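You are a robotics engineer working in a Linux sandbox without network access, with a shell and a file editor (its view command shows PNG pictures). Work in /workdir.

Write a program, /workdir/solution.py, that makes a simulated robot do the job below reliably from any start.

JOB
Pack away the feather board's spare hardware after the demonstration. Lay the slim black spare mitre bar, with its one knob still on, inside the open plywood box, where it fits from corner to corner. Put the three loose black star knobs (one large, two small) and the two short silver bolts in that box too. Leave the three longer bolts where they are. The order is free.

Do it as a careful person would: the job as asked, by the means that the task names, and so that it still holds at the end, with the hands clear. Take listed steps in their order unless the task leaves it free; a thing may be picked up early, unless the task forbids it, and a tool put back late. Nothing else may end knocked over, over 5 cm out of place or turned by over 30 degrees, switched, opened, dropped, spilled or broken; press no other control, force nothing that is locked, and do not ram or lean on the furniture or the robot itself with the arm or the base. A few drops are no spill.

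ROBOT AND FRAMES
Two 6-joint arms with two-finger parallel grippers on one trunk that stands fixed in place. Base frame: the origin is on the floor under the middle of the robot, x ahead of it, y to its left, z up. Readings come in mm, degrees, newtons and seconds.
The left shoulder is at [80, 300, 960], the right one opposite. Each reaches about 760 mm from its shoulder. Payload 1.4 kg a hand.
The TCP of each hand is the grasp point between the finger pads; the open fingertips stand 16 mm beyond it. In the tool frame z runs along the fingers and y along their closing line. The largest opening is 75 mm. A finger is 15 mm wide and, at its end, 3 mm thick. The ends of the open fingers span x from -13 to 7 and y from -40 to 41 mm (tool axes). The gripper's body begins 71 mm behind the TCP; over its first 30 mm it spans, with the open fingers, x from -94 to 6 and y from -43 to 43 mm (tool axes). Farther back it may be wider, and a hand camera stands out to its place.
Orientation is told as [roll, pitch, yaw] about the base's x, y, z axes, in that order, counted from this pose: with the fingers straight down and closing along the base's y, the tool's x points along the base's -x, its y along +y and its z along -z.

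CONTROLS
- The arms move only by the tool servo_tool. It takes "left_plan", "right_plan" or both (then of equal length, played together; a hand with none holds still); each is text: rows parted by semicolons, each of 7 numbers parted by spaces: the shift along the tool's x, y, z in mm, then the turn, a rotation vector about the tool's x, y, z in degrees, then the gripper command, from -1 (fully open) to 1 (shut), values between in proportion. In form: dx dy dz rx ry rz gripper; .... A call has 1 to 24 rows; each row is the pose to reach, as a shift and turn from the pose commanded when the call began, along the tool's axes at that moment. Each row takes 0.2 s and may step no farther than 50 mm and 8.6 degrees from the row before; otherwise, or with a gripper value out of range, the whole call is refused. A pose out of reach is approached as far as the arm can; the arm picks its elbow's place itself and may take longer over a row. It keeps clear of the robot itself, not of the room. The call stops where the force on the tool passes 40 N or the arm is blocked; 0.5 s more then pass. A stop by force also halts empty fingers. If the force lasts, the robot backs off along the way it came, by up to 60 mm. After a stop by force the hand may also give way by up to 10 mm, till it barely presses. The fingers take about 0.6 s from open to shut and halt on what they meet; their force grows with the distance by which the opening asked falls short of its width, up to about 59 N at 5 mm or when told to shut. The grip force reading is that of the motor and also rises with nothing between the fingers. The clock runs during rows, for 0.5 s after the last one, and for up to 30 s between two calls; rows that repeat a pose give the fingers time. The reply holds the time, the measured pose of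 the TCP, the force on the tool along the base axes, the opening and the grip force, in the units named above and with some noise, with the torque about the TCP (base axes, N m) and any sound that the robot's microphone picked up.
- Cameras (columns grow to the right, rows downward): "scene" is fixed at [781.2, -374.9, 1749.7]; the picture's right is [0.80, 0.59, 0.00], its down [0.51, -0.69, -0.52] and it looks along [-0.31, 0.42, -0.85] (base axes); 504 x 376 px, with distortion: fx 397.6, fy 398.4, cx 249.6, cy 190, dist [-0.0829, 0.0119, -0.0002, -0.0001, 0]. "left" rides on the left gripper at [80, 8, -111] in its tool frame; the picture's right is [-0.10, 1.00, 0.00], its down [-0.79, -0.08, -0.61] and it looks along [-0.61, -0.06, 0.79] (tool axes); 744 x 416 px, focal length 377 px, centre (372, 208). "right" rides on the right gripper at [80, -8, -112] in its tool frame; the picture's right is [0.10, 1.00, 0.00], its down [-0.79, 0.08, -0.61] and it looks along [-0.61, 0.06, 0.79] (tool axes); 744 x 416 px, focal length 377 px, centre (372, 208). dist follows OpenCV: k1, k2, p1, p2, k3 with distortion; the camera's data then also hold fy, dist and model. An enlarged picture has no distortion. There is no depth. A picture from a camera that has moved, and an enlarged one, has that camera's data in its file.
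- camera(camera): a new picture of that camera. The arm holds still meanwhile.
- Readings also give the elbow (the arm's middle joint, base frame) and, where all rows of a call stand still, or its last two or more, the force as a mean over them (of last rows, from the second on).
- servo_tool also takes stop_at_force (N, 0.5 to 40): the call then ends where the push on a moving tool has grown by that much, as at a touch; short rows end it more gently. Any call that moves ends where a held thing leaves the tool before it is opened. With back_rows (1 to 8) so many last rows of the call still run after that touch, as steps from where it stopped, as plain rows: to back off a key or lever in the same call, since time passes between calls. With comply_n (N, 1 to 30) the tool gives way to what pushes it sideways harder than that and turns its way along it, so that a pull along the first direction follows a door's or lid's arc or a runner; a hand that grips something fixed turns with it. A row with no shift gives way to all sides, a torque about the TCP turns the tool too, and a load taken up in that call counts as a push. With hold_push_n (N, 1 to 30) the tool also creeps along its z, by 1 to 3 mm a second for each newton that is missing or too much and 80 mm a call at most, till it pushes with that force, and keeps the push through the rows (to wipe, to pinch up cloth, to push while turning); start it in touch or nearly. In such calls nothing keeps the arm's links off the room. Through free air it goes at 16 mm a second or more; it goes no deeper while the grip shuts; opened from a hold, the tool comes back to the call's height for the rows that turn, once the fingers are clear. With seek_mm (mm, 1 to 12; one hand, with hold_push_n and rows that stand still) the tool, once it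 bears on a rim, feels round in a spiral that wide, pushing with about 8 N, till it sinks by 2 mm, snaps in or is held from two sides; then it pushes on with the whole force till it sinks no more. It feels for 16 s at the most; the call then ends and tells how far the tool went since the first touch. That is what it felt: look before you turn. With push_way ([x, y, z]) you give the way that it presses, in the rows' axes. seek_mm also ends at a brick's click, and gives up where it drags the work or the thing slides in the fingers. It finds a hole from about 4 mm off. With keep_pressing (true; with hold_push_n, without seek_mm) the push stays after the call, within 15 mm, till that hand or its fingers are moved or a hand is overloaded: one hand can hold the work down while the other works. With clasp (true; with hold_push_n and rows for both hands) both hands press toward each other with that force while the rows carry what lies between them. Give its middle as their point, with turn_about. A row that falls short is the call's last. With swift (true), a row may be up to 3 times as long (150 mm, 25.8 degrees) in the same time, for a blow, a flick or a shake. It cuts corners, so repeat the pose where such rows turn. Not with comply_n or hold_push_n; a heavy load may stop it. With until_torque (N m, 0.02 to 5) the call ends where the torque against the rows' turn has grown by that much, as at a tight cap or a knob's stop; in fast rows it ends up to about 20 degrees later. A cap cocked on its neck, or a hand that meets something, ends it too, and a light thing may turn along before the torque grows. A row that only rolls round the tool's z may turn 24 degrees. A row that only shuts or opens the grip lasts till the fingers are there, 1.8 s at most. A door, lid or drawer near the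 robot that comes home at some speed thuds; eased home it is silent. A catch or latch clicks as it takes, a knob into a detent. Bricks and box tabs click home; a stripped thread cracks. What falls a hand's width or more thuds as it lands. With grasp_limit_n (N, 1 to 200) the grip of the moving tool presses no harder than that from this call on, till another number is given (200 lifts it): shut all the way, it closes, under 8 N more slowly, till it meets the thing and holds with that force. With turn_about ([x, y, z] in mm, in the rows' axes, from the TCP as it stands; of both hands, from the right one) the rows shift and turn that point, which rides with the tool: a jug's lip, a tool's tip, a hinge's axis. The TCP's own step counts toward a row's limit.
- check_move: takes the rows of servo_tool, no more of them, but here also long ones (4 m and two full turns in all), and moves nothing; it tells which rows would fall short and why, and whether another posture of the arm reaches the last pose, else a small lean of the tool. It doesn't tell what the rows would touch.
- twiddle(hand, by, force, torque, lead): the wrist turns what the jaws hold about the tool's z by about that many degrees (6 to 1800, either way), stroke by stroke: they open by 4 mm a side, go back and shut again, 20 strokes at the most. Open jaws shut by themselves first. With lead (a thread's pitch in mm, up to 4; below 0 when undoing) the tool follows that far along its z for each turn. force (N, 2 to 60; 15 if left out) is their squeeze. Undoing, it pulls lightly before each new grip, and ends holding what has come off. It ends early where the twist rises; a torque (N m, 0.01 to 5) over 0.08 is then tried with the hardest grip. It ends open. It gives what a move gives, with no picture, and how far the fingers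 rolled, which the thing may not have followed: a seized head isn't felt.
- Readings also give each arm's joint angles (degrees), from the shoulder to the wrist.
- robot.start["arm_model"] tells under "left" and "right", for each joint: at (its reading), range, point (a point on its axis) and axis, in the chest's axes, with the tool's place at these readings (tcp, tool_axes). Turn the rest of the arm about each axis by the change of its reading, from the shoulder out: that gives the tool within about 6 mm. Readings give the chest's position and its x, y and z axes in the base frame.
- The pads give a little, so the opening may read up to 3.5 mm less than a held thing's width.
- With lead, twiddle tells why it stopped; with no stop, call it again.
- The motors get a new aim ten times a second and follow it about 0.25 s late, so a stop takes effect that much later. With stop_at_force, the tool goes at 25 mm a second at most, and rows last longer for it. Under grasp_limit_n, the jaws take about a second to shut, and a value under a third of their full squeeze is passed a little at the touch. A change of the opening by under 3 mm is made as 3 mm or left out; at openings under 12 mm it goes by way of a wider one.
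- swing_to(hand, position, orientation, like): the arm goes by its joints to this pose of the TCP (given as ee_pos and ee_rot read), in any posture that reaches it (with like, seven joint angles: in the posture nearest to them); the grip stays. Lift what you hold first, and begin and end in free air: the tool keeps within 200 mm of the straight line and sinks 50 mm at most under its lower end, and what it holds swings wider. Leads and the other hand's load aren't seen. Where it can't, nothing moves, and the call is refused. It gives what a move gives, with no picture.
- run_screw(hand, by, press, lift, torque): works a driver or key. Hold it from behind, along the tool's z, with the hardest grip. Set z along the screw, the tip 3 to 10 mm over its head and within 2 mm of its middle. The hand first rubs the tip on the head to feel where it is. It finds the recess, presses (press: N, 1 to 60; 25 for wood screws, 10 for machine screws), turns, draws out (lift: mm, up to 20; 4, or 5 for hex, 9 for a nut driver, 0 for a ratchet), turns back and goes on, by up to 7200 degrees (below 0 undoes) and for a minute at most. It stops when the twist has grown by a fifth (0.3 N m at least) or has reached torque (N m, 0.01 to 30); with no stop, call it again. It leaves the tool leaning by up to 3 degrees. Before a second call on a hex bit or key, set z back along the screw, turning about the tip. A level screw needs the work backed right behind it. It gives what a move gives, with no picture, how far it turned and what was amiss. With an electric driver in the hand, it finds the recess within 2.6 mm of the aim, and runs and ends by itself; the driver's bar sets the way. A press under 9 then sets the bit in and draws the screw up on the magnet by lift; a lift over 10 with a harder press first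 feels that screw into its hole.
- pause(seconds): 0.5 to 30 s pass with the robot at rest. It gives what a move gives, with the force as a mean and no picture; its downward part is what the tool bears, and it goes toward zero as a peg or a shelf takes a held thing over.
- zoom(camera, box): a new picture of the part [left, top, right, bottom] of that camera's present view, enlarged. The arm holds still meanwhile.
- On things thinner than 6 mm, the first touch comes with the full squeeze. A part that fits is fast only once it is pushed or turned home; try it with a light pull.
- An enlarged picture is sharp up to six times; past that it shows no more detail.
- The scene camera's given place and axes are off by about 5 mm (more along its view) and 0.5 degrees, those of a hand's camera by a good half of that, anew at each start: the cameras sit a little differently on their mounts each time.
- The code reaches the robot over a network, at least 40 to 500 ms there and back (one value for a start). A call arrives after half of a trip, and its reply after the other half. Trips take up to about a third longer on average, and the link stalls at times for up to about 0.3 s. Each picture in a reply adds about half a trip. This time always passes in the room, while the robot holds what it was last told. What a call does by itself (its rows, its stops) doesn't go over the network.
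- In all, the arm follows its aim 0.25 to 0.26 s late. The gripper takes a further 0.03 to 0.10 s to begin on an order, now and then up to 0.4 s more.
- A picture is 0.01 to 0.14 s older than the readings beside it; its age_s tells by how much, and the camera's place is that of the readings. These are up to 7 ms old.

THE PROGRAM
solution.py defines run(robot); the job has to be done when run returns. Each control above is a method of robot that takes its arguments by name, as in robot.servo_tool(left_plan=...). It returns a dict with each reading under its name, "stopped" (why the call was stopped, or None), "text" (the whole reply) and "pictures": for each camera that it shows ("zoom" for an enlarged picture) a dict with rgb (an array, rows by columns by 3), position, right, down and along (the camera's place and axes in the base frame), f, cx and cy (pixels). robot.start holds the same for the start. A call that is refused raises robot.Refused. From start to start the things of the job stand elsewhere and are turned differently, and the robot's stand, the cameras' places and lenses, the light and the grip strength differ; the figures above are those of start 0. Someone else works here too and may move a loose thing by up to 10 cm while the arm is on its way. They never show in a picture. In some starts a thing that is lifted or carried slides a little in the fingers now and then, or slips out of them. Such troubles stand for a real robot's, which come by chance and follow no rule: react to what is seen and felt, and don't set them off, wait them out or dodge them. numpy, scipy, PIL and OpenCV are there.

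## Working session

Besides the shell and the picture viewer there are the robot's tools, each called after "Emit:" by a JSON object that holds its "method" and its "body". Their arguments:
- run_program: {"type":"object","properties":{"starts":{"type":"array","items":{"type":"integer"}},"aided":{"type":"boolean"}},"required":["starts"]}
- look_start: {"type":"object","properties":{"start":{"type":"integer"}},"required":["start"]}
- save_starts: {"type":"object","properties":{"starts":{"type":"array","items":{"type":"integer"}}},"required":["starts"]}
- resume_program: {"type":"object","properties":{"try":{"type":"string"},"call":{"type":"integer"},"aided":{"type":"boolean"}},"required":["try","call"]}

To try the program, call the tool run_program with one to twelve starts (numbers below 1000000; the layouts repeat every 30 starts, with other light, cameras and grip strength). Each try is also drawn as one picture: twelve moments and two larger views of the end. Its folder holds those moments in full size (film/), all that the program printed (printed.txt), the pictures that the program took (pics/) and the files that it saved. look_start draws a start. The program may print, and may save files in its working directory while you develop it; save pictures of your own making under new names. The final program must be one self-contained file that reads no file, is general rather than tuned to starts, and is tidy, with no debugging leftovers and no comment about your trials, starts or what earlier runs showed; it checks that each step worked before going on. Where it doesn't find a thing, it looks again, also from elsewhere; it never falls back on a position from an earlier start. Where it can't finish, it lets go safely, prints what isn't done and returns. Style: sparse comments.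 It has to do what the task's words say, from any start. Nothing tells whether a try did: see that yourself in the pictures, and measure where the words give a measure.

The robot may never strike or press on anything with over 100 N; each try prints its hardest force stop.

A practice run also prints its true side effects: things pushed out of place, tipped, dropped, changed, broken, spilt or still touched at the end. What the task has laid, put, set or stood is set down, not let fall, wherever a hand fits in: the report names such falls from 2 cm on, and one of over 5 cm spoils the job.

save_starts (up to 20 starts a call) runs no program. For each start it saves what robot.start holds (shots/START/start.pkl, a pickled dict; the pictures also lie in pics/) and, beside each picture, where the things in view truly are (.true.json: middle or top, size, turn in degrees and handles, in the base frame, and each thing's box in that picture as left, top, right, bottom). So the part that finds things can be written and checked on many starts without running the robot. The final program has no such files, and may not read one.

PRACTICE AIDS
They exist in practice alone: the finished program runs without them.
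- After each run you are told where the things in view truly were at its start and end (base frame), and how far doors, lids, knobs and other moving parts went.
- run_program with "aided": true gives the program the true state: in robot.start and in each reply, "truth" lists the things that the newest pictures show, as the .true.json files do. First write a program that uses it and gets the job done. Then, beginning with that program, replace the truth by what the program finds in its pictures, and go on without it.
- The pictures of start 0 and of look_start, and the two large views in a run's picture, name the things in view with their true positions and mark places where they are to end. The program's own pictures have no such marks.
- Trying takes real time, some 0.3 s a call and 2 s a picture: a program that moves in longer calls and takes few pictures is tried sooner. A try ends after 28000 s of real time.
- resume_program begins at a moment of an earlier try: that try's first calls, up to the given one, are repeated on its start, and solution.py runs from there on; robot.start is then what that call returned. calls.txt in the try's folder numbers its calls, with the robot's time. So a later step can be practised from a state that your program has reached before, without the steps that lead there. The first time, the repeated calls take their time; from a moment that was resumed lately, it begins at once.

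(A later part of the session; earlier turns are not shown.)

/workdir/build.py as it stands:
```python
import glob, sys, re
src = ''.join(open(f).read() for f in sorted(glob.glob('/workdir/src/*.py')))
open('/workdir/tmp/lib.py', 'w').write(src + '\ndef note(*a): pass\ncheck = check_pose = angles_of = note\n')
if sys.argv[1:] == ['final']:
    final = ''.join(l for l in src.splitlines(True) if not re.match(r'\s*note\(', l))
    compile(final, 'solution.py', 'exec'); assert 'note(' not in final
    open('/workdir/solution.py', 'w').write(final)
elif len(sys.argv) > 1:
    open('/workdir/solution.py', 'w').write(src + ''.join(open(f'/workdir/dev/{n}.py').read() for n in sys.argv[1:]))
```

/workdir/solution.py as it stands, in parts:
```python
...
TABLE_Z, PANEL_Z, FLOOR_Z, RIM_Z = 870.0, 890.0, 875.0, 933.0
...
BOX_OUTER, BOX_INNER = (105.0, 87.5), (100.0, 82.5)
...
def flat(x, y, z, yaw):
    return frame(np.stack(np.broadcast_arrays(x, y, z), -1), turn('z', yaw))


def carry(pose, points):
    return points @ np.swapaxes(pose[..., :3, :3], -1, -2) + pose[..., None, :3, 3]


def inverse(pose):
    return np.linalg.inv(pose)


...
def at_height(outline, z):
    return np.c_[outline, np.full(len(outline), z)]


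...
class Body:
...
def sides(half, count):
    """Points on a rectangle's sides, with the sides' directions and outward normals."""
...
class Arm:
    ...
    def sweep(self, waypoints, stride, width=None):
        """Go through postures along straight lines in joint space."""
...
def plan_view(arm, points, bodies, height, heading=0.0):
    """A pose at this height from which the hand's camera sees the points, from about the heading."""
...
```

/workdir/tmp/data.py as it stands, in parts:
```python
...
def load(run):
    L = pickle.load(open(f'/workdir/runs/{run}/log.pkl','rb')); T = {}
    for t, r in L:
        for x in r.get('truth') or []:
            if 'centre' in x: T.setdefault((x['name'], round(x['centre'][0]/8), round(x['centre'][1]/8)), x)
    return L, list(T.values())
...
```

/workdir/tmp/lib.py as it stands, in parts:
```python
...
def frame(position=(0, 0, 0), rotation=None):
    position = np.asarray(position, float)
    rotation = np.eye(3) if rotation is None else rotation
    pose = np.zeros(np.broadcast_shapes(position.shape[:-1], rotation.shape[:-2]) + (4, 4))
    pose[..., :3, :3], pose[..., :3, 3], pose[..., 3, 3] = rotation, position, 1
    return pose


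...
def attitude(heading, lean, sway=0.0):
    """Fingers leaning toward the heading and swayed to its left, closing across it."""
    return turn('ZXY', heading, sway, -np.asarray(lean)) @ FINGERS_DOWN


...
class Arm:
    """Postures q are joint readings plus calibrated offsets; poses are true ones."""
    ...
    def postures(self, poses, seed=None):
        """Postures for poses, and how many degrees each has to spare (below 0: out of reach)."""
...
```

Emit:
{"method": "run_program", "body": {"starts": [114,115,116,117,118,119,120,121,122]}}

```text
start 114: the program ran to its end; ended at 377 s after 266 calls; force stops 0; side effects: none; picture: runs/050_start114/film.png
truly, at the start (base frame, mm): spare mitre bar middle [589.0, 177.0, 918.0], turned 144.0 degrees; plywood box top [510.0, -20.0, 875.0], turned 90.0 degrees; large star knob middle [577.0, 260.0, 905.0], turned 110.0 degrees; plywood box middle [510.0, -20.0, 901.0], turned 90.0 degrees; small four-lobed knob middle [506.0, -249.0, 883.0], turned 19.0 degrees; small four-lobed knob middle [460.0, 348.0, 903.0], turned -98.0 degrees; short hex bolt middle [462.0, 153.0, 894.0], turned 179.0 degrees; short hex bolt middle [452.0, -168.0, 874.0], turned -180.0 degrees; fence lock lever middle [277.0, 488.0, 772.0], turned to -0.0 degrees (shut 0.0, open 70.0); threaded star knob middle [518.0, 228.0, 918.0], turned 144.0 degrees; tall board far knob middle [570.0, -177.0, 1013.0], turned to 0.0 degrees (shut 0.0, open 270.0); tall board comb middle [696.0, -212.0, 939.0], slid to 0.0 (shut 0.0, open 9.0); tall board side knob middle [675.0, -154.0, 930.0], turned to 0.0 degrees (shut 0.0, open 270.0); walnut panel middle [627.0, 258.0, 880.0], turned 88.0 degrees; tall black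 feather board middle [697.0, -177.0, 944.0], turned -180.0 degrees; hold-down arm middle [672.0, -179.0, 1041.0], turned to -0.0 degrees (shut 0.0, open 60.0)
truly, at the end (base frame, mm): spare mitre bar middle [520.0, -20.0, 903.0], turned 127.0 degrees; plywood box top [510.0, -20.0, 875.0], turned 90.0 degrees; large star knob middle [480.0, -56.0, 890.0], turned 124.0 degrees; plywood box middle [510.0, -20.0, 901.0], turned 90.0 degrees; small four-lobed knob middle [570.0, -52.0, 888.0], turned -34.0 degrees; small four-lobed knob middle [554.0, 14.0, 888.0], turned -137.0 degrees; short hex bolt middle [517.0, -102.0, 880.0], turned 99.0 degrees; tall board far knob middle [570.0, -177.0, 1013.0], turned to 0.0 degrees (shut 0.0, open 270.0); plywood board middle [594.0, 603.0, 879.0], turned 90.0 degrees; walnut panel middle [627.0, 258.0, 880.0], turned 88.0 degrees
truly, parts that move: fence lock lever turns from 0 (shut) to 70 (open) degrees: -0 at the start, -0 to -0 on the way, -0 at the end; tall board far knob turns from 0 (shut) to 270 (open) degrees: 0 at the start, 0 to 0 on the way, 0 at the end; tall board comb slides from 0 (shut) to 9 (open) mm: 0 at the start, 0 to 0 on the way, 0 at the end; tall board side knob turns from 0 (shut) to 270 (open) degrees: 0 at the start, 0 to 0 on the way, 0 at the end; hold-down arm turns from 0 (shut) to 60 (open) degrees: -0 at the start, -0 to -0 on the way, -0 at the end; tall board near knob turns from 0 (shut) to 270 (open) degrees: 0 at the start, 0 to 0 on the way, 0 at the end; small board magnet knob turns from 0 (shut) to 180 (open) degrees: -0 at the start, -0 to -0 on the way, -0 at the end; rip fence slides from -90 (shut) to 360 (open) mm: 0 at the start, 0 to 0 on the way, 0 at the end
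The bar, three knobs and two short bolts are in the box.

start 115: the program ran to its end; ended at 399 s after 259 calls; force stops 0; side effects: none; picture: runs/050_start115/film.png
truly, at the start (base frame, mm): spare mitre bar middle [589.0, 177.0, 918.0], turned 144.0 degrees; plywood box top [518.0, -9.0, 875.0], turned 6.0 degrees; large star knob middle [577.0, 260.0, 905.0], turned 110.0 degrees; plywood box middle [518.0, -9.0, 901.0], turned 6.0 degrees; small four-lobed knob middle [484.0, -302.0, 883.0], turned -110.0 degrees; small four-lobed knob middle [570.0, 355.0, 903.0], turned -66.0 degrees; short hex bolt middle [462.0, 153.0, 894.0], turned 179.0 degrees; short hex bolt middle [452.0, -168.0, 874.0], turned -180.0 degrees; fence lock lever middle [277.0, 488.0, 772.0], turned to -0.0 degrees (shut 0.0, open 70.0); threaded star knob middle [518.0, 228.0, 918.0], turned 144.0 degrees; tall board far knob middle [570.0, -177.0, 1013.0], turned to 0.0 degrees (shut 0.0, open 270.0); tall board comb middle [696.0, -212.0, 939.0], slid to 0.0 (shut 0.0, open 9.0); tall board side knob middle [675.0, -154.0, 930.0], turned to 0.0 degrees (shut 0.0, open 270.0); walnut panel middle [627.0, 258.0, 880.0], turned 88.0 degrees; tall black feather board middle [697.0, -177.0, 944.0], turned -180.0 degrees; hex bolt middle [635.0, 233.0, 894.0], turned -94.0 degrees
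truly, at the end (base frame, mm): spare mitre bar middle [527.0, -19.0, 903.0], turned 150.0 degrees; plywood box top [518.0, -9.0, 875.0], turned 6.0 degrees; large star knob middle [505.0, -48.0, 890.0], turned 47.0 degrees; plywood box middle [518.0, -9.0, 901.0], turned 6.0 degrees; small four-lobed knob middle [520.0, 28.0, 888.0], turned -109.0 degrees; small four-lobed knob middle [562.0, 23.0, 888.0], turned 164.0 degrees; short hex bolt middle [470.0, -31.0, 880.0], turned -31.0 degrees; fence lock lever middle [277.0, 488.0, 772.0], turned to -0.0 degrees (shut 0.0, open 70.0); tall board far knob middle [570.0, -177.0, 1013.0], turned to 0.0 degrees (shut 0.0, open 270.0); plywood board middle [594.0, 603.0, 879.0], turned 90.0 degrees; walnut panel middle [627.0, 258.0, 880.0], turned 88.0 degrees
truly, parts that move: fence lock lever turns from 0 (shut) to 70 (open) degrees: -0 at the start, -0 to -0 on the way, -0 at the end; tall board far knob turns from 0 (shut) to 270 (open) degrees: 0 at the start, 0 to 0 on the way, 0 at the end; tall board comb slides from 0 (shut) to 9 (open) mm: 0 at the start, 0 to 0 on the way, 0 at the end; tall board side knob turns from 0 (shut) to 270 (open) degrees: 0 at the start, 0 to 0 on the way, 0 at the end; hold-down arm turns from 0 (shut) to 60 (open) degrees: -0 at the start, -0 to -0 on the way, -0 at the end; tall board near knob turns from 0 (shut) to 270 (open) degrees: 0 at the start, 0 to 0 on the way, 0 at the end; small board magnet knob turns from 0 (shut) to 180 (open) degrees: -0 at the start, -0 to -0 on the way, -0 at the end; rip fence slides from -90 (shut) to 360 (open) mm: 0 at the start, 0 to 0 on the way, 0 at the end
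The bar, three knobs and two short bolts are in the box.

start 116: the program ran to its end; ended at 379 s after 269 calls; force stops 0; side effects: none; picture: runs/050_start116/film.png
truly, at the start (base frame, mm): spare mitre bar middle [589.0, 227.0, 918.0], turned 144.0 degrees; plywood box top [510.0, 30.0, 875.0], turned 90.0 degrees; large star knob middle [577.0, 310.0, 905.0], turned 110.0 degrees; plywood box middle [510.0, 30.0, 901.0], turned 90.0 degrees; small four-lobed knob middle [497.0, -261.0, 883.0], turned 152.0 degrees; small four-lobed knob middle [451.0, 394.0, 903.0], turned -66.0 degrees; short hex bolt middle [462.0, 203.0, 894.0], turned 179.0 degrees; short hex bolt middle [452.0, -118.0, 874.0], turned -180.0 degrees; threaded star knob middle [518.0, 278.0, 918.0], turned 144.0 degrees; fence lock lever middle [277.0, 538.0, 772.0], turned to -0.0 degrees (shut 0.0, open 70.0); tall board far knob middle [570.0, -127.0, 1013.0], turned to 0.0 degrees (shut 0.0, open 270.0); walnut panel middle [627.0, 308.0, 880.0], turned 88.0 degrees; hex bolt middle [635.0, 283.0, 894.0], turned -94.0 degrees; tall board comb middle [696.0, -162.0, 939.0], slid to 0.0 (shut 0.0, open 9.0); tall board side knob middle [675.0, -104.0, 930.0], turned to 0.0 degrees (shut 0.0, open 270.0); hex bolt middle [652.0, 310.0, 894.0], turned -102.0 degrees
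truly, at the end (base frame, mm): spare mitre bar middle [520.0, 22.0, 903.0], turned 127.0 degrees; plywood box top [510.0, 30.0, 875.0], turned 90.0 degrees; large star knob middle [549.0, 60.0, 890.0], turned 104.0 degrees; plywood box middle [510.0, 30.0, 901.0], turned 90.0 degrees; small four-lobed knob middle [493.0, -29.0, 888.0], turned -135.0 degrees; small four-lobed knob middle [474.0, 11.0, 888.0], turned -136.0 degrees; short hex bolt middle [580.0, 9.0, 880.0], turned -178.0 degrees; short hex bolt middle [529.0, -18.0, 885.0], turned 76.0 degrees; fence lock lever middle [277.0, 538.0, 772.0], turned to -0.0 degrees (shut 0.0, open 70.0); walnut panel middle [627.0, 308.0, 880.0], turned 88.0 degrees; threaded star knob middle [468.0, 92.0, 903.0], turned 127.0 degrees; plywood board middle [594.0, 653.0, 879.0], turned 90.0 degrees; hex bolt middle [635.0, 282.0, 895.0], turned -88.0 degrees; tall board far knob middle [570.0, -127.0, 1013.0], turned to 0.0 degrees (shut 0.0, open 270.0); hex bolt middle [657.0, 329.0, 895.0], turned -111.0 degrees; hex bolt middle [652.0, 309.0, 895.0], turned -97.0 degrees
truly, parts that move: fence lock lever turns from 0 (shut) to 70 (open) degrees: -0 at the start, -0 to -0 on the way, -0 at the end; tall board far knob turns from 0 (shut) to 270 (open) degrees: 0 at the start, 0 to 0 on the way, 0 at the end; tall board comb slides from 0 (shut) to 9 (open) mm: 0 at the start, 0 to 0 on the way, 0 at the end; tall board side knob turns from 0 (shut) to 270 (open) degrees: 0 at the start, 0 to 0 on the way, 0 at the end; hold-down arm turns from 0 (shut) to 60 (open) degrees: -0 at the start, -0 to -0 on the way, -0 at the end; tall board near knob turns from 0 (shut) to 270 (open) degrees: 0 at the start, 0 to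 0 on the way, 0 at the end; small board magnet knob turns from 0 (shut) to 180 (open) degrees: -0 at the start, -0 to -0 on the way, -0 at the end; rip fence slides from -90 (shut) to 360 (open) mm: 0 at the start, 0 to 0 on the way, 0 at the end
The bar, three knobs and two short bolts are in the box.

start 117: the program ran to its end; ended at 449 s after 284 calls; force stops 0; side effects: none; picture: runs/050_start117/film.png
truly, at the start (base frame, mm): spare mitre bar middle [639.0, 177.0, 918.0], turned 144.0 degrees; plywood box top [591.0, -36.0, 875.0], turned 3.0 degrees; large star knob middle [627.0, 260.0, 905.0], turned 110.0 degrees; plywood box middle [591.0, -36.0, 901.0], turned 3.0 degrees; small four-lobed knob middle [543.0, -344.0, 883.0], turned -150.0 degrees; small four-lobed knob middle [542.0, 363.0, 903.0], turned -25.0 degrees; short hex bolt middle [512.0, 153.0, 894.0], turned 179.0 degrees; short hex bolt middle [502.0, -168.0, 874.0], turned -180.0 degrees; threaded star knob middle [568.0, 228.0, 918.0], turned 144.0 degrees; walnut panel middle [677.0, 258.0, 880.0], turned 88.0 degrees; tall board far knob middle [620.0, -177.0, 1013.0], turned to 0.0 degrees (shut 0.0, open 270.0); hex bolt middle [685.0, 233.0, 894.0], turned -94.0 degrees; hex bolt middle [702.0, 260.0, 894.0], turned -102.0 degrees; hex bolt middle [708.0, 280.0, 894.0], turned -116.0 degrees; tall board side knob middle [725.0, -154.0, 930.0], turned to 0.0 degrees (shut 0.0, open 270.0); tall board comb middle [746.0, -212.0, 939.0], slid to 0.0 (shut 0.0, open 9.0)
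truly, at the end (base frame, mm): spare mitre bar middle [600.0, -41.0, 903.0], turned 146.0 degrees; plywood box top [592.0, -36.0, 875.0], turned 3.0 degrees; large star knob middle [592.0, -62.0, 890.0], turned 57.0 degrees; plywood box middle [592.0, -36.0, 901.0], turned 3.0 degrees; small four-lobed knob middle [526.0, -67.0, 888.0], turned -131.0 degrees; small four-lobed knob middle [661.0, -17.0, 888.0], turned -96.0 degrees; short hex bolt middle [619.0, -9.0, 880.0], turned 53.0 degrees; short hex bolt middle [586.0, 18.0, 879.0], turned 111.0 degrees; fence lock lever middle [327.0, 488.0, 772.0], turned to -0.0 degrees (shut 0.0, open 70.0)
truly, parts that move: tall board far knob turns from 0 (shut) to 270 (open) degrees: 0 at the start, 0 to 0 on the way, 0 at the end; tall board side knob turns from 0 (shut) to 270 (open) degrees: 0 at the start, 0 to 0 on the way, 0 at the end; tall board comb slides from 0 (shut) to 9 (open) mm: 0 at the start, 0 to 0 on the way, 0 at the end; hold-down arm turns from 0 (shut) to 60 (open) degrees: -0 at the start, -0 to -0 on the way, -0 at the end; tall board near knob turns from 0 (shut) to 270 (open) degrees: 0 at the start, 0 to 0 on the way, 0 at the end; fence lock lever turns from 0 (shut) to 70 (open) degrees: -0 at the start, -0 to -0 on the way, -0 at the end; small board magnet knob turns from 0 (shut) to 180 (open) degrees: -0 at the start, -0 to -0 on the way, -0 at the end; rip fence slides from -90 (shut) to 360 (open) mm: 0 at the start, 0 to 0 on the way, 0 at the end
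The bar, three knobs and two short bolts are in the box.

start 118: the program ran to its end; ended at 506 s after 312 calls; force stops 0; side effects: none; picture: runs/050_start118/film.png
truly, at the start (base frame, mm): spare mitre bar middle [539.0, 177.0, 918.0], turned 144.0 degrees; plywood box top [470.0, -32.0, 875.0], turned 10.0 degrees; large star knob middle [527.0, 260.0, 905.0], turned 110.0 degrees; plywood box middle [470.0, -32.0, 901.0], turned 10.0 degrees; small four-lobed knob middle [447.0, -266.0, 883.0], turned 57.0 degrees; small four-lobed knob middle [505.0, 342.0, 903.0], turned -98.0 degrees; short hex bolt middle [412.0, 153.0, 894.0], turned 179.0 degrees; threaded star knob middle [468.0, 228.0, 918.0], turned 144.0 degrees; fence lock lever middle [227.0, 488.0, 772.0], turned to -0.0 degrees (shut 0.0, open 70.0); walnut panel middle [577.0, 258.0, 880.0], turned 88.0 degrees; tall board far knob middle [520.0, -177.0, 1013.0], turned to 0.0 degrees (shut 0.0, open 270.0); hex bolt middle [585.0, 233.0, 894.0], turned -94.0 degrees; hex bolt middle [602.0, 260.0, 894.0], turned -102.0 degrees; hex bolt middle [608.0, 280.0, 894.0], turned -116.0 degrees; tall board side knob middle [625.0, -154.0, 930.0], turned to 0.0 degrees (shut 0.0, open 270.0); tall board comb middle [646.0, -212.0, 939.0], slid to 0.0 (shut 0.0, open 9.0)
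truly, at the end (base frame, mm): spare mitre bar middle [473.0, -50.0, 898.0], turned 147.0 degrees; plywood box top [470.0, -32.0, 875.0], turned 10.0 degrees; large star knob middle [459.0, -80.0, 890.0], turned 47.0 degrees; plywood box middle [470.0, -32.0, 901.0], turned 10.0 degrees; small four-lobed knob middle [540.0, -16.0, 888.0], turned 108.0 degrees; small four-lobed knob middle [480.0, 7.0, 888.0], turned 155.0 degrees; short hex bolt middle [407.0, -51.0, 880.0], turned 173.0 degrees; short hex bolt middle [527.0, 34.0, 880.0], turned -74.0 degrees; fence lock lever middle [227.0, 488.0, 772.0], turned to -0.0 degrees (shut 0.0, open 70.0); plywood board middle [544.0, 603.0, 879.0], turned 90.0 degrees; tall board far knob middle [520.0, -177.0, 1013.0], turned to 0.0 degrees (shut 0.0, open 270.0); walnut panel middle [577.0, 258.0, 880.0], turned 88.0 degrees; hex bolt middle [607.0, 279.0, 895.0], turned -111.0 degrees; rip fence middle [645.0, 488.0, 896.0], slid to 0.0 (shut -90.0, open 360.0); hex bolt middle [585.0, 232.0, 895.0], turned -88.0 degrees; hex bolt middle [602.0, 259.0, 895.0], turned -97.0 degrees
truly, parts that move: fence lock lever turns from 0 (shut) to 70 (open) degrees: -0 at the start, -0 to -0 on the way, -0 at the end; tall board far knob turns from 0 (shut) to 270 (open) degrees: 0 at the start, 0 to 0 on the way, 0 at the end; tall board side knob turns from 0 (shut) to 270 (open) degrees: 0 at the start, 0 to 0 on the way, 0 at the end; tall board comb slides from 0 (shut) to 9 (open) mm: 0 at the start, 0 to 0 on the way, 0 at the end; hold-down arm turns from 0 (shut) to 60 (open) degrees: -0 at the start, -0 to -0 on the way, -0 at the end; rip fence slides from -90 (shut) to 360 (open) mm: 0 at the start, 0 to 0 on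 the way, 0 at the end; small board magnet knob turns from 0 (shut) to 180 (open) degrees: -0 at the start, -0 to -0 on the way, -0 at the end; small magnetic board comb slides from 0 (shut) to 8 (open) mm: -0 at the start, -0 to -0 on the way, -0 at the end
Setback: the large knob has moved
The bar, three knobs and two short bolts are in the box.

start 119: the program ran to its end; ended at 504 s after 357 calls; force stops 0; side effects: none; picture: runs/050_start119/film.png
truly, at the start (base frame, mm): spare mitre bar middle [639.0, 227.0, 918.0], turned 144.0 degrees; plywood box top [635.0, 35.0, 875.0], turned -91.0 degrees; large star knob middle [627.0, 310.0, 905.0], turned 110.0 degrees; plywood box middle [635.0, 35.0, 901.0], turned -91.0 degrees; small four-lobed knob middle [651.0, -208.0, 883.0], turned -2.0 degrees; small four-lobed knob middle [591.0, 402.0, 903.0], turned 85.0 degrees; short hex bolt middle [512.0, 203.0, 894.0], turned 179.0 degrees; short hex bolt middle [502.0, -118.0, 874.0], turned -180.0 degrees; threaded star knob middle [568.0, 278.0, 918.0], turned 144.0 degrees; fence lock lever middle [327.0, 538.0, 772.0], turned to -0.0 degrees (shut 0.0, open 70.0); walnut panel middle [677.0, 308.0, 880.0], turned 88.0 degrees; hex bolt middle [685.0, 283.0, 894.0], turned -94.0 degrees; tall board far knob middle [620.0, -127.0, 1013.0], turned to 0.0 degrees (shut 0.0, open 270.0); hex bolt middle [702.0, 310.0, 894.0], turned -102.0 degrees; hex bolt middle [708.0, 330.0, 894.0], turned -116.0 degrees; tall board comb middle [746.0, -162.0, 939.0], slid to 0.0 (shut 0.0, open 9.0)
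truly, at the end (base frame, mm): spare mitre bar middle [651.0, 40.0, 903.0], turned 127.0 degrees; plywood box top [641.0, 38.0, 875.0], turned -90.0 degrees; large star knob middle [635.0, 0.0, 894.0], turned 80.0 degrees; plywood box middle [641.0, 38.0, 901.0], turned -90.0 degrees; small four-lobed knob middle [686.0, 65.0, 888.0], turned -34.0 degrees; small four-lobed knob middle [611.0, 33.0, 890.0], turned 115.0 degrees; short hex bolt middle [660.0, 111.0, 880.0], turned -106.0 degrees; short hex bolt middle [673.0, -50.0, 880.0], turned -92.0 degrees; fence lock lever middle [327.0, 538.0, 772.0], turned to -0.0 degrees (shut 0.0, open 70.0)
truly, parts that move: fence lock lever turns from 0 (shut) to 70 (open) degrees: -0 at the start, -0 to -0 on the way, -0 at the end; tall board far knob turns from 0 (shut) to 270 (open) degrees: 0 at the start, 0 to 0 on the way, 0 at the end; tall board comb slides from 0 (shut) to 9 (open) mm: 0 at the start, 0 to 0 on the way, 0 at the end; hold-down arm turns from 0 (shut) to 60 (open) degrees: -0 at the start, -0 to -0 on the way, -0 at the end; tall board side knob turns from 0 (shut) to 270 (open) degrees: 0 at the start, 0 to 0 on the way, 0 at the end; flat board far knob turns from 0 (shut) to 270 (open) degrees: 0 at the start, 0 to 0 on the way, 0 at the end; small board magnet knob turns from 0 (shut) to 180 (open) degrees: -0 at the start, -0 to -0 on the way, -0 at the end; rip fence slides from -90 (shut) to 360 (open) mm: 0 at the start, 0 to 0 on the way, 0 at the end
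Setback: stopped in row 7 (left hand): the held thing left the tool; the commanded pose is now the measured one
Setback: the small knob does not go down into the box
Setback: the small knob does not go down into the box
Setback: the small knob does not go down into the box
The bar, three knobs and two short bolts are in the box.

start 120: the program ran to its end; ended at 466 s after 261 calls; force stops 0; side effects: none; picture: runs/050_start120/film.png
truly, at the start (base frame, mm): spare mitre bar middle [589.0, 127.0, 918.0], turned 144.0 degrees; plywood box top [510.0, -70.0, 875.0], turned 90.0 degrees; large star knob middle [577.0, 210.0, 905.0], turned 110.0 degrees; plywood box middle [510.0, -70.0, 901.0], turned 90.0 degrees; small four-lobed knob middle [460.0, -332.0, 883.0], turned 53.0 degrees; small four-lobed knob middle [589.0, 298.0, 903.0], turned 71.0 degrees; short hex bolt middle [462.0, 103.0, 894.0], turned 179.0 degrees; short hex bolt middle [452.0, -218.0, 874.0], turned -180.0 degrees; threaded star knob middle [518.0, 178.0, 918.0], turned 144.0 degrees; tall board far knob middle [570.0, -227.0, 1013.0], turned to 0.0 degrees (shut 0.0, open 270.0); walnut panel middle [627.0, 208.0, 880.0], turned 88.0 degrees; hex bolt middle [635.0, 183.0, 894.0], turned -94.0 degrees; hex bolt middle [658.0, 230.0, 894.0], turned -116.0 degrees; hex bolt middle [652.0, 210.0, 894.0], turned -102.0 degrees; tall board side knob middle [675.0, -204.0, 930.0], turned to 0.0 degrees (shut 0.0, open 270.0); tall board comb middle [696.0, -262.0, 939.0], slid to 0.0 (shut 0.0, open 9.0)
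truly, at the end (base frame, mm): spare mitre bar middle [523.0, -73.0, 903.0], turned 127.0 degrees; plywood box top [513.0, -72.0, 875.0], turned 90.0 degrees; large star knob middle [552.0, -35.0, 890.0], turned 130.0 degrees; plywood box middle [513.0, -72.0, 901.0], turned 90.0 degrees; small four-lobed knob middle [468.0, -81.0, 888.0], turned 46.0 degrees; small four-lobed knob middle [502.0, -124.0, 888.0], turned 14.0 degrees; short hex bolt middle [513.0, -80.0, 886.0], turned -85.0 degrees; tall board far knob middle [570.0, -227.0, 1013.0], turned to 0.0 degrees (shut 0.0, open 270.0); plywood board middle [594.0, 553.0, 879.0], turned 90.0 degrees
truly, parts that move: tall board far knob turns from 0 (shut) to 270 (open) degrees: 0 at the start, 0 to 0 on the way, 0 at the end; tall board side knob turns from 0 (shut) to 270 (open) degrees: 0 at the start, 0 to 0 on the way, 0 at the end; tall board comb slides from 0 (shut) to 9 (open) mm: 0 at the start, 0 to 0 on the way, 0 at the end; hold-down arm turns from 0 (shut) to 60 (open) degrees: -0 at the start, -0 to -0 on the way, -0 at the end; tall board near knob turns from 0 (shut) to 270 (open) degrees: 0 at the start, 0 to 0 on the way, 0 at the end; fence lock lever turns from 0 (shut) to 70 (open) degrees: -0 at the start, -0 to -0 on the way, -0 at the end; small board magnet knob turns from 0 (shut) to 180 (open) degrees: -0 at the start, -0 to -0 on the way, -0 at the end; rip fence slides from -90 (shut) to 360 (open) mm: 0 at the start, 0 to 0 on the way, 0 at the end
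The bar, three knobs and two short bolts are in the box.

start 121: the program ran to its end; ended at 370 s after 261 calls; force stops 0; side effects: none; picture: runs/050_start121/film.png
truly, at the start (base frame, mm): spare mitre bar middle [589.0, 177.0, 918.0], turned 144.0 degrees; plywood box top [506.0, -27.0, 875.0], turned 94.0 degrees; large star knob middle [577.0, 260.0, 905.0], turned 110.0 degrees; plywood box middle [506.0, -27.0, 901.0], turned 94.0 degrees; small four-lobed knob middle [462.0, -278.0, 883.0], turned 138.0 degrees; small four-lobed knob middle [448.0, 324.0, 903.0], turned 105.0 degrees; short hex bolt middle [462.0, 153.0, 894.0], turned 179.0 degrees; short hex bolt middle [452.0, -168.0, 874.0], turned -180.0 degrees; fence lock lever middle [277.0, 488.0, 772.0], turned to -0.0 degrees (shut 0.0, open 70.0); threaded star knob middle [518.0, 228.0, 918.0], turned 144.0 degrees; tall board far knob middle [570.0, -177.0, 1013.0], turned to 0.0 degrees (shut 0.0, open 270.0); tall board comb middle [696.0, -212.0, 939.0], slid to 0.0 (shut 0.0, open 9.0); tall board side knob middle [675.0, -154.0, 930.0], turned to 0.0 degrees (shut 0.0, open 270.0); walnut panel middle [627.0, 258.0, 880.0], turned 88.0 degrees; tall black feather board middle [697.0, -177.0, 944.0], turned -180.0 degrees; hold-down arm middle [672.0, -179.0, 1041.0], turned to -0.0 degrees (shut 0.0, open 60.0)
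truly, at the end (base frame, mm): spare mitre bar middle [510.0, -26.0, 903.0], turned 131.0 degrees; plywood box top [506.0, -27.0, 875.0], turned 94.0 degrees; large star knob middle [539.0, 10.0, 890.0], turned 129.0 degrees; plywood box middle [506.0, -27.0, 901.0], turned 94.0 degrees; small four-lobed knob middle [454.0, -27.0, 888.0], turned 139.0 degrees; small four-lobed knob middle [490.0, -78.0, 888.0], turned 121.0 degrees; short hex bolt middle [509.0, 52.0, 880.0], turned 46.0 degrees; short hex bolt middle [548.0, -39.0, 880.0], turned 61.0 degrees; tall board far knob middle [570.0, -177.0, 1013.0], turned to 0.0 degrees (shut 0.0, open 270.0); plywood board middle [594.0, 603.0, 879.0], turned 90.0 degrees; teal board fifth feather middle [515.0, 733.0, 880.0], turned to 0.0 degrees (shut 0.0, open 14.0); teal board fourth feather middle [539.0, 733.0, 880.0], turned to 0.0 degrees (shut 0.0, open 14.0); walnut panel middle [627.0, 258.0, 880.0], turned 88.0 degrees
truly, parts that move: fence lock lever turns from 0 (shut) to 70 (open) degrees: -0 at the start, -0 to -0 on the way, -0 at the end; tall board far knob turns from 0 (shut) to 270 (open) degrees: 0 at the start, 0 to 0 on the way, 0 at the end; tall board comb slides from 0 (shut) to 9 (open) mm: 0 at the start, 0 to 0 on the way, 0 at the end; tall board side knob turns from 0 (shut) to 270 (open) degrees: 0 at the start, 0 to 0 on the way, 0 at the end; hold-down arm turns from 0 (shut) to 60 (open) degrees: -0 at the start, -0 to -0 on the way, -0 at the end; tall board near knob turns from 0 (shut) to 270 (open) degrees: 0 at the start, 0 to 0 on the way, 0 at the end; teal board fifth feather turns from 0 (shut) to 14 (open) degrees: 0 at the start, 0 to 0 on the way, 0 at the end;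 teal board fourth feather turns from 0 (shut) to 14 (open) degrees: 0 at the start, 0 to 0 on the way, 0 at the end
The bar, three knobs and two short bolts are in the box.

start 122: the program ran to its end; ended at 385 s after 269 calls; force stops 0; side effects: none; picture: runs/050_start122/film.png
truly, at the start (base frame, mm): spare mitre bar middle [589.0, 177.0, 918.0], turned 144.0 degrees; plywood box top [550.0, -17.0, 875.0], turned -92.0 degrees; large star knob middle [577.0, 260.0, 905.0], turned 110.0 degrees; plywood box middle [550.0, -17.0, 901.0], turned -92.0 degrees; small four-lobed knob middle [588.0, -307.0, 883.0], turned -29.0 degrees; small four-lobed knob middle [579.0, 342.0, 903.0], turned -19.0 degrees; short hex bolt middle [462.0, 153.0, 894.0], turned 179.0 degrees; short hex bolt middle [452.0, -168.0, 874.0], turned -180.0 degrees; fence lock lever middle [277.0, 488.0, 772.0], turned to -0.0 degrees (shut 0.0, open 70.0); threaded star knob middle [518.0, 228.0, 918.0], turned 144.0 degrees; tall board far knob middle [570.0, -177.0, 1013.0], turned to 0.0 degrees (shut 0.0, open 270.0); tall board comb middle [696.0, -212.0, 939.0], slid to 0.0 (shut 0.0, open 9.0); walnut panel middle [627.0, 258.0, 880.0], turned 88.0 degrees; tall black feather board middle [697.0, -177.0, 944.0], turned -180.0 degrees; hex bolt middle [635.0, 233.0, 894.0], turned -94.0 degrees; hold-down arm middle [672.0, -179.0, 1041.0], turned to -0.0 degrees (shut 0.0, open 60.0)
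truly, at the end (base frame, mm): spare mitre bar middle [554.0, -18.0, 903.0], turned 125.0 degrees; plywood box top [550.0, -17.0, 875.0], turned -91.0 degrees; large star knob middle [590.0, 14.0, 890.0], turned 130.0 degrees; plywood box middle [550.0, -17.0, 901.0], turned -91.0 degrees; small four-lobed knob middle [508.0, -6.0, 888.0], turned -37.0 degrees; small four-lobed knob middle [532.0, -75.0, 888.0], turned -61.0 degrees; short hex bolt middle [527.0, -62.0, 880.0], turned -100.0 degrees; short hex bolt middle [569.0, -80.0, 880.0], turned -142.0 degrees; fence lock lever middle [277.0, 488.0, 772.0], turned to -0.0 degrees (shut 0.0, open 70.0); tall board far knob middle [570.0, -177.0, 1013.0], turned to 0.0 degrees (shut 0.0, open 270.0); plywood board middle [594.0, 603.0, 879.0], turned 90.0 degrees; teal board fifth feather middle [515.0, 733.0, 880.0], turned to 0.0 degrees (shut 0.0, open 14.0); walnut panel middle [627.0, 258.0, 880.0], turned 88.0 degrees; teal board fourth feather middle [539.0, 733.0, 880.0], turned to 0.0 degrees (shut 0.0, open 14.0)
truly, parts that move: fence lock lever turns from 0 (shut) to 70 (open) degrees: -0 at the start, -0 to -0 on the way, -0 at the end; tall board far knob turns from 0 (shut) to 270 (open) degrees: 0 at the start, 0 to 0 on the way, 0 at the end; tall board comb slides from 0 (shut) to 9 (open) mm: 0 at the start, 0 to 0 on the way, 0 at the end; hold-down arm turns from 0 (shut) to 60 (open) degrees: -0 at the start, -0 to -0 on the way, -0 at the end; tall board near knob turns from 0 (shut) to 270 (open) degrees: 0 at the start, 0 to 0 on the way, 0 at the end; teal board fifth feather turns from 0 (shut) to 14 (open) degrees: 0 at the start, 0 to 0 on the way, 0 at the end; teal board fourth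 feather turns from 0 (shut) to 14 (open) degrees: 0 at the start, 0 to 0 on the way, 0 at the end; tall board side knob turns from 0 (shut) to 270 (open) degrees: 0 at the start, 0 to 0 on the way, 0 at the end
The bar, three knobs and two short bolts are in the box.
```

```bash
cd /workdir; for s in 114 115 120; do tail -1 runs/050_start$s/calls.txt; done
cat > dev/peek.py <<'E'
def run(robot):
    seen = {}
    for side, sign in (('left', 1), ('right', -1)):
        for pos, rot in (([480, 60 * sign - 20, 1130], [0, -8, -25 * sign]), ([470, 110 * sign - 20, 1120], [0, -12, -60 * sign])):
            try:
                robot.swing_to(hand=side, position=pos, orientation=rot)
            except robot.Refused as e:
                continue
            for t in robot.camera(camera=side).get('truth') or []:
                if 'bolt' in t['name'] and 'centre' in t: seen[(t['name'], *map(round, t['centre']))] = 1
        robot.swing_to(hand=side, position=[300, 400 * sign, 1100], orientation=[0, -10, 0])
    print(list(seen))
E
cp dev/peek.py solution.py
```

```text
266 377.1 s servo_tool
259 399.1 s servo_tool
261 465.3 s servo_tool
```

Emit:
{"method": "resume_program", "body": {"try": "050_start114", "call": 266, "aided": true}}

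```text
start 114: the program crashed; ended at 377 s after 3 calls; force stops 0; side effects: none; picture: runs/051_start114/film.png
truly, at the start (base frame, mm): spare mitre bar middle [589.0, 177.0, 918.0], turned 144.0 degrees; plywood box top [510.0, -20.0, 875.0], turned 90.0 degrees; large star knob middle [577.0, 260.0, 905.0], turned 110.0 degrees; plywood box middle [510.0, -20.0, 901.0], turned 90.0 degrees; small four-lobed knob middle [506.0, -249.0, 883.0], turned 19.0 degrees; small four-lobed knob middle [460.0, 348.0, 903.0], turned -98.0 degrees; short hex bolt middle [462.0, 153.0, 894.0], turned 179.0 degrees; short hex bolt middle [452.0, -168.0, 874.0], turned -180.0 degrees; fence lock lever middle [277.0, 488.0, 772.0], turned to -0.0 degrees (shut 0.0, open 70.0); threaded star knob middle [518.0, 228.0, 918.0], turned 144.0 degrees; tall board far knob middle [570.0, -177.0, 1013.0], turned to 0.0 degrees (shut 0.0, open 270.0); tall board comb middle [696.0, -212.0, 939.0], slid to 0.0 (shut 0.0, open 9.0); tall board side knob middle [675.0, -154.0, 930.0], turned to 0.0 degrees (shut 0.0, open 270.0); walnut panel middle [627.0, 258.0, 880.0], turned 88.0 degrees; tall black feather board middle [697.0, -177.0, 944.0], turned -180.0 degrees; hold-down arm middle [672.0, -179.0, 1041.0], turned to -0.0 degrees (shut 0.0, open 60.0)
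truly, at the end (base frame, mm): spare mitre bar middle [520.0, -20.0, 903.0], turned 127.0 degrees; plywood box top [510.0, -20.0, 875.0], turned 90.0 degrees; large star knob middle [480.0, -56.0, 890.0], turned 124.0 degrees; plywood box middle [510.0, -20.0, 901.0], turned 90.0 degrees; small four-lobed knob middle [570.0, -52.0, 888.0], turned -34.0 degrees; small four-lobed knob middle [554.0, 14.0, 888.0], turned -137.0 degrees; short hex bolt middle [517.0, -102.0, 880.0], turned 99.0 degrees; fence lock lever middle [277.0, 488.0, 772.0], turned to -0.0 degrees (shut 0.0, open 70.0); tall board far knob middle [570.0, -177.0, 1013.0], turned to 0.0 degrees (shut 0.0, open 270.0); plywood board middle [594.0, 603.0, 879.0], turned 90.0 degrees; walnut panel middle [627.0, 258.0, 880.0], turned 88.0 degrees
truly, parts that move: fence lock lever turns from 0 (shut) to 70 (open) degrees: -0 at the start, -0 to -0 on the way, -0 at the end; tall board far knob turns from 0 (shut) to 270 (open) degrees: 0 at the start, 0 to 0 on the way, 0 at the end; tall board comb slides from 0 (shut) to 9 (open) mm: 0 at the start, 0 to 0 on the way, 0 at the end; tall board side knob turns from 0 (shut) to 270 (open) degrees: 0 at the start, 0 to 0 on the way, 0 at the end; hold-down arm turns from 0 (shut) to 60 (open) degrees: -0 at the start, -0 to -0 on the way, -0 at the end; tall board near knob turns from 0 (shut) to 270 (open) degrees: 0 at the start, 0 to 0 on the way, 0 at the end; small board magnet knob turns from 0 (shut) to 180 (open) degrees: -0 at the start, -0 to -0 on the way, -0 at the end; rip fence slides from -90 (shut) to 360 (open) mm: 0 at the start, 0 to 0 on the way, 0 at the end
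Traceback (most recent call last):
  File "solution.py", line 11, in run
    robot.swing_to(hand=side, position=[300, 400 * sign, 1100], orientation=[0, -10, 0])
    ~~~~~~~~~~~~~~^^^^^^^^^^^^^^^^^^^^^^^^^^^^^^^^^^^^^^^^^^^^^^^^^^^^^^^^^^^^^^^^^^^^^^
Refused: it found no way there; nothing moved
```

```bash
cd /workdir/tmp; cat > t94.py <<'E'
from data import *
import types
st=pickle.load(open('/workdir/runs/043_start109/log.pkl','rb'))[0][2]
out={}
for side,sg in (('left',1),('right',-1)):
    arm=Arm(types.SimpleNamespace(start=st),side); out[side]=[]
    for x,y,z,h,l in ((430,90,1060,-45,12),(470,110,1040,-85,10),(400,60,1060,-20,14)):
        p=frame((x,sg*y-30,z+(30 if sg<0 else 0)),attitude(sg*h,l)); q,sp=arm.postures(p[None]); print(side,p[:3,3],sg*h,l,sp.round(1))
E
python3 t94.py
```

```text
left [ 430.   60. 1060.] -45 12 [-30.]
left [ 470.   80. 1040.] -85 10 [-30.]
left [ 400.   30. 1060.] -20 14 [-30.]
right [ 430. -120. 1090.] 45 12 [-30.]
right [ 470. -140. 1070.] 85 10 [-30.]
right [ 400.  -90. 1090.] 20 14 [-30.]
```

```bash
cd /workdir; cat > dev/peek.py <<'E'

def note(*a): pass
def run(robot):
    import pickle, types
    st = dict(pickle.load(open('/workdir/runs/043_start109/log.pkl', 'rb'))[0][2])
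    now = robot.pause(seconds=0.5); st.update({k: v for k, v in now.items() if 'joint' in k or 'opening' in k})
    T = robot.camera(camera='scene')['truth']
    b = [t for t in T if t['name'] == 'plywood box' and 'centre' in t][0]
    box = Body('box', flat(*b['centre'][:2], RIM_Z, b['yaw'])); seen = {}
    proxy = types.SimpleNamespace(start=st, servo_tool=robot.servo_tool, Refused=robot.Refused)
    for side, sign in (('left', 1), ('right', -1)):
        arm = Arm(proxy, side); home = arm.q
        for heading in (-45 * sign, 30 * sign):
            pose = plan_view(arm, carry(box.pose, at_height(sides(BOX_INNER, 4)[0][:, :2], -55)), [box], 1110, heading)
            arm.sweep(arm.postures(pose[None])[0], 30, 75)
            for t in robot.camera(camera=side).get('truth') or []:
                if 'short' in t['name'] and 'centre' in t: seen[tuple(map(round, t['centre']))] = carry(inverse(box.pose), np.array([t['centre']], float))[0].round()
        arm.sweep([home], 30)
        if len(seen) == 2: break
    print('short bolts (base frame: box frame)', seen)
E
python3 build.py peek; grep -c "note(" solution.py
```

```text
28
```

Emit:
{"method": "resume_program", "body": {"try": "050_start114", "call": 266, "aided": true}}

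```text
start 114: the program ran to its end; ended at 387 s after 7 calls; force stops 0; side effects: none; picture: runs/052_start114/film.png
truly, at the start (base frame, mm): spare mitre bar middle [589.0, 177.0, 918.0], turned 144.0 degrees; plywood box top [510.0, -20.0, 875.0], turned 90.0 degrees; large star knob middle [577.0, 260.0, 905.0], turned 110.0 degrees; plywood box middle [510.0, -20.0, 901.0], turned 90.0 degrees; small four-lobed knob middle [506.0, -249.0, 883.0], turned 19.0 degrees; small four-lobed knob middle [460.0, 348.0, 903.0], turned -98.0 degrees; short hex bolt middle [462.0, 153.0, 894.0], turned 179.0 degrees; short hex bolt middle [452.0, -168.0, 874.0], turned -180.0 degrees; fence lock lever middle [277.0, 488.0, 772.0], turned to -0.0 degrees (shut 0.0, open 70.0); threaded star knob middle [518.0, 228.0, 918.0], turned 144.0 degrees; tall board far knob middle [570.0, -177.0, 1013.0], turned to 0.0 degrees (shut 0.0, open 270.0); tall board comb middle [696.0, -212.0, 939.0], slid to 0.0 (shut 0.0, open 9.0); tall board side knob middle [675.0, -154.0, 930.0], turned to 0.0 degrees (shut 0.0, open 270.0); walnut panel middle [627.0, 258.0, 880.0], turned 88.0 degrees; tall black feather board middle [697.0, -177.0, 944.0], turned -180.0 degrees; hold-down arm middle [672.0, -179.0, 1041.0], turned to -0.0 degrees (shut 0.0, open 60.0)
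truly, at the end (base frame, mm): spare mitre bar middle [520.0, -20.0, 903.0], turned 127.0 degrees; plywood box top [510.0, -20.0, 875.0], turned 90.0 degrees; large star knob middle [480.0, -56.0, 890.0], turned 124.0 degrees; plywood box middle [510.0, -20.0, 901.0], turned 90.0 degrees; small four-lobed knob middle [570.0, -52.0, 888.0], turned -34.0 degrees; small four-lobed knob middle [554.0, 14.0, 888.0], turned -137.0 degrees; short hex bolt middle [517.0, -102.0, 880.0], turned 99.0 degrees; short hex bolt middle [530.0, 60.0, 880.0], turned -76.0 degrees; tall board far knob middle [570.0, -177.0, 1013.0], turned to 0.0 degrees (shut 0.0, open 270.0); plywood board middle [594.0, 603.0, 879.0], turned 90.0 degrees; walnut panel middle [627.0, 258.0, 880.0], turned 88.0 degrees
truly, parts that move: fence lock lever turns from 0 (shut) to 70 (open) degrees: -0 at the start, -0 to -0 on the way, -0 at the end; tall board far knob turns from 0 (shut) to 270 (open) degrees: 0 at the start, 0 to 0 on the way, 0 at the end; tall board comb slides from 0 (shut) to 9 (open) mm: 0 at the start, 0 to 0 on the way, 0 at the end; tall board side knob turns from 0 (shut) to 270 (open) degrees: 0 at the start, 0 to 0 on the way, 0 at the end; hold-down arm turns from 0 (shut) to 60 (open) degrees: -0 at the start, -0 to -0 on the way, -0 at the end; teal board fifth feather turns from 0 (shut) to 14 (open) degrees: 0 at the start, 0 to 0 on the way, 0 at the end
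short bolts (base frame: box frame) {(517, -102, 880): array([-82.,  -7., -53.]), (530, 60, 880): array([ 80., -20., -53.])}
```

Emit:
{"method": "resume_program", "body": {"try": "050_start115", "call": 259, "aided": true}}

```text
start 115: the program ran to its end; ended at 410 s after 7 calls; force stops 0; side effects: none; picture: runs/053_start115/film.png
truly, at the start (base frame, mm): spare mitre bar middle [589.0, 177.0, 918.0], turned 144.0 degrees; plywood box top [518.0, -9.0, 875.0], turned 6.0 degrees; large star knob middle [577.0, 260.0, 905.0], turned 110.0 degrees; plywood box middle [518.0, -9.0, 901.0], turned 6.0 degrees; small four-lobed knob middle [484.0, -302.0, 883.0], turned -110.0 degrees; small four-lobed knob middle [570.0, 355.0, 903.0], turned -66.0 degrees; short hex bolt middle [462.0, 153.0, 894.0], turned 179.0 degrees; short hex bolt middle [452.0, -168.0, 874.0], turned -180.0 degrees; fence lock lever middle [277.0, 488.0, 772.0], turned to -0.0 degrees (shut 0.0, open 70.0); threaded star knob middle [518.0, 228.0, 918.0], turned 144.0 degrees; tall board far knob middle [570.0, -177.0, 1013.0], turned to 0.0 degrees (shut 0.0, open 270.0); tall board comb middle [696.0, -212.0, 939.0], slid to 0.0 (shut 0.0, open 9.0); tall board side knob middle [675.0, -154.0, 930.0], turned to 0.0 degrees (shut 0.0, open 270.0); walnut panel middle [627.0, 258.0, 880.0], turned 88.0 degrees; tall black feather board middle [697.0, -177.0, 944.0], turned -180.0 degrees; hex bolt middle [635.0, 233.0, 894.0], turned -94.0 degrees
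truly, at the end (base frame, mm): spare mitre bar middle [527.0, -19.0, 903.0], turned 150.0 degrees; plywood box top [518.0, -9.0, 875.0], turned 6.0 degrees; large star knob middle [505.0, -48.0, 890.0], turned 47.0 degrees; plywood box middle [518.0, -9.0, 901.0], turned 6.0 degrees; small four-lobed knob middle [520.0, 28.0, 888.0], turned -109.0 degrees; small four-lobed knob middle [562.0, 23.0, 888.0], turned 164.0 degrees; short hex bolt middle [470.0, -31.0, 880.0], turned -31.0 degrees; short hex bolt middle [615.0, -26.0, 879.0], turned -7.0 degrees; fence lock lever middle [277.0, 488.0, 772.0], turned to -0.0 degrees (shut 0.0, open 70.0); tall board far knob middle [570.0, -177.0, 1013.0], turned to 0.0 degrees (shut 0.0, open 270.0); plywood board middle [594.0, 603.0, 879.0], turned 90.0 degrees; walnut panel middle [627.0, 258.0, 880.0], turned 88.0 degrees
truly, parts that move: fence lock lever turns from 0 (shut) to 70 (open) degrees: -0 at the start, -0 to -0 on the way, -0 at the end; tall board far knob turns from 0 (shut) to 270 (open) degrees: 0 at the start, 0 to 0 on the way, 0 at the end; tall board comb slides from 0 (shut) to 9 (open) mm: 0 at the start, 0 to 0 on the way, 0 at the end; tall board side knob turns from 0 (shut) to 270 (open) degrees: 0 at the start, 0 to 0 on the way, 0 at the end; hold-down arm turns from 0 (shut) to 60 (open) degrees: -0 at the start, -0 to -0 on the way, -0 at the end; tall board near knob turns from 0 (shut) to 270 (open) degrees: 0 at the start, 0 to 0 on the way, 0 at the end; small board magnet knob turns from 0 (shut) to 180 (open) degrees: -0 at the start, -0 to -0 on the way, -0 at the end; rip fence slides from -90 (shut) to 360 (open) mm: 0 at the start, 0 to 0 on the way, 0 at the end
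short bolts (base frame: box frame) {(470, -31, 880): array([-50., -17., -53.]), (615, -26, 879): array([ 95., -27., -54.])}
```

Emit:
{"method": "resume_program", "body": {"try": "050_start120", "call": 261, "aided": true}}

```text
start 120: the program ran to its end; ended at 480 s after 7 calls; force stops 0; side effects: none; picture: runs/054_start120/film.png
truly, at the start (base frame, mm): spare mitre bar middle [589.0, 127.0, 918.0], turned 144.0 degrees; plywood box top [510.0, -70.0, 875.0], turned 90.0 degrees; large star knob middle [577.0, 210.0, 905.0], turned 110.0 degrees; plywood box middle [510.0, -70.0, 901.0], turned 90.0 degrees; small four-lobed knob middle [460.0, -332.0, 883.0], turned 53.0 degrees; small four-lobed knob middle [589.0, 298.0, 903.0], turned 71.0 degrees; short hex bolt middle [462.0, 103.0, 894.0], turned 179.0 degrees; short hex bolt middle [452.0, -218.0, 874.0], turned -180.0 degrees; threaded star knob middle [518.0, 178.0, 918.0], turned 144.0 degrees; tall board far knob middle [570.0, -227.0, 1013.0], turned to 0.0 degrees (shut 0.0, open 270.0); walnut panel middle [627.0, 208.0, 880.0], turned 88.0 degrees; hex bolt middle [635.0, 183.0, 894.0], turned -94.0 degrees; hex bolt middle [658.0, 230.0, 894.0], turned -116.0 degrees; hex bolt middle [652.0, 210.0, 894.0], turned -102.0 degrees; tall board side knob middle [675.0, -204.0, 930.0], turned to 0.0 degrees (shut 0.0, open 270.0); tall board comb middle [696.0, -262.0, 939.0], slid to 0.0 (shut 0.0, open 9.0)
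truly, at the end (base frame, mm): spare mitre bar middle [523.0, -73.0, 903.0], turned 127.0 degrees; plywood box top [513.0, -72.0, 875.0], turned 90.0 degrees; large star knob middle [552.0, -35.0, 890.0], turned 130.0 degrees; plywood box middle [513.0, -72.0, 901.0], turned 90.0 degrees; small four-lobed knob middle [468.0, -81.0, 888.0], turned 46.0 degrees; small four-lobed knob middle [502.0, -124.0, 888.0], turned 14.0 degrees; short hex bolt middle [513.0, -80.0, 886.0], turned -85.0 degrees; tall board far knob middle [570.0, -227.0, 1013.0], turned to 0.0 degrees (shut 0.0, open 270.0); plywood board middle [594.0, 553.0, 879.0], turned 90.0 degrees
truly, parts that move: tall board far knob turns from 0 (shut) to 270 (open) degrees: 0 at the start, 0 to 0 on the way, 0 at the end; tall board side knob turns from 0 (shut) to 270 (open) degrees: 0 at the start, 0 to 0 on the way, 0 at the end; tall board comb slides from 0 (shut) to 9 (open) mm: 0 at the start, 0 to 0 on the way, 0 at the end; hold-down arm turns from 0 (shut) to 60 (open) degrees: -0 at the start, -0 to -0 on the way, -0 at the end; tall board near knob turns from 0 (shut) to 270 (open) degrees: 0 at the start, 0 to 0 on the way, 0 at the end; flat board far knob turns from 0 (shut) to 270 (open) degrees: 0 at the start, 0 to 0 on the way, 0 at the end; rip fence slides from -90 (shut) to 360 (open) mm: 0 at the start, 0 to 0 on the way, 0 at the end
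short bolts (base frame: box frame) {(513, -80, 886): array([ -8.,   0., -47.]), (460, -130, 880): array([-58.,  53., -53.])}
```

```bash
cd /workdir; cp tmp/final_v4.py solution.py; ls runs/050_start118/pics | grep -E "(left|right).png" | tr '\n' ' '; echo; ls runs/050_start119/pics | grep -E "(left|right).png" | tr '\n' ' '
```

```text
000_left.png 000_right.png 015_left.png 018_left.png 021_left.png 024_left.png 029_left.png 043_left.png 046_left.png 048_left.png 066_left.png 069_left.png 075_left.png 079_left.png 082_left.png 084_left.png 089_left.png 100_left.png 103_left.png 105_left.png 119_left.png 121_left.png 126_left.png 138_left.png 142_left.png 146_left.png 159_left.png 178_left.png 180_left.png 183_left.png 185_left.png 188_left.png 190_left.png 193_left.png 195_left.png 197_left.png 201_right.png 204_right.png 207_right.png 210_right.png 212_right.png 214_right.png 218_right.png 229_right.png 231_right.png 234_right.png 248_right.png 260_right.png 262_right.png 266_right.png 279_right.png 281_right.png 285_right.png 307_right.png 309_right.png 313_left.png 317_left.png 328_left.png 331_left.png 333_left.png 
000_left.png 000_right.png 018_left.png 021_left.png 024_left.png 027_left.png 032_left.png 047_left.png 050_left.png 052_left.png 071_left.png 073_left.png 077_left.png 089_left.png 092_left.png 094_left.png 111_left.png 114_left.png 118_left.png 146_left.png 149_left.png 151_left.png 156_left.png 167_left.png 171_left.png 175_left.png 189_left.png 194_right.png 197_right.png 200_right.png 203_right.png 207_right.png 218_right.png 222_right.png 224_right.png 234_right.png 237_right.png 249_right.png 251_right.png 270_right.png 272_right.png 287_right.png 301_left.png 306_left.png 317_left.png 320_left.png 323_left.png 350_right.png 352_right.png 356_right.png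 370_right.png 374_right.png 376_right.png 
```

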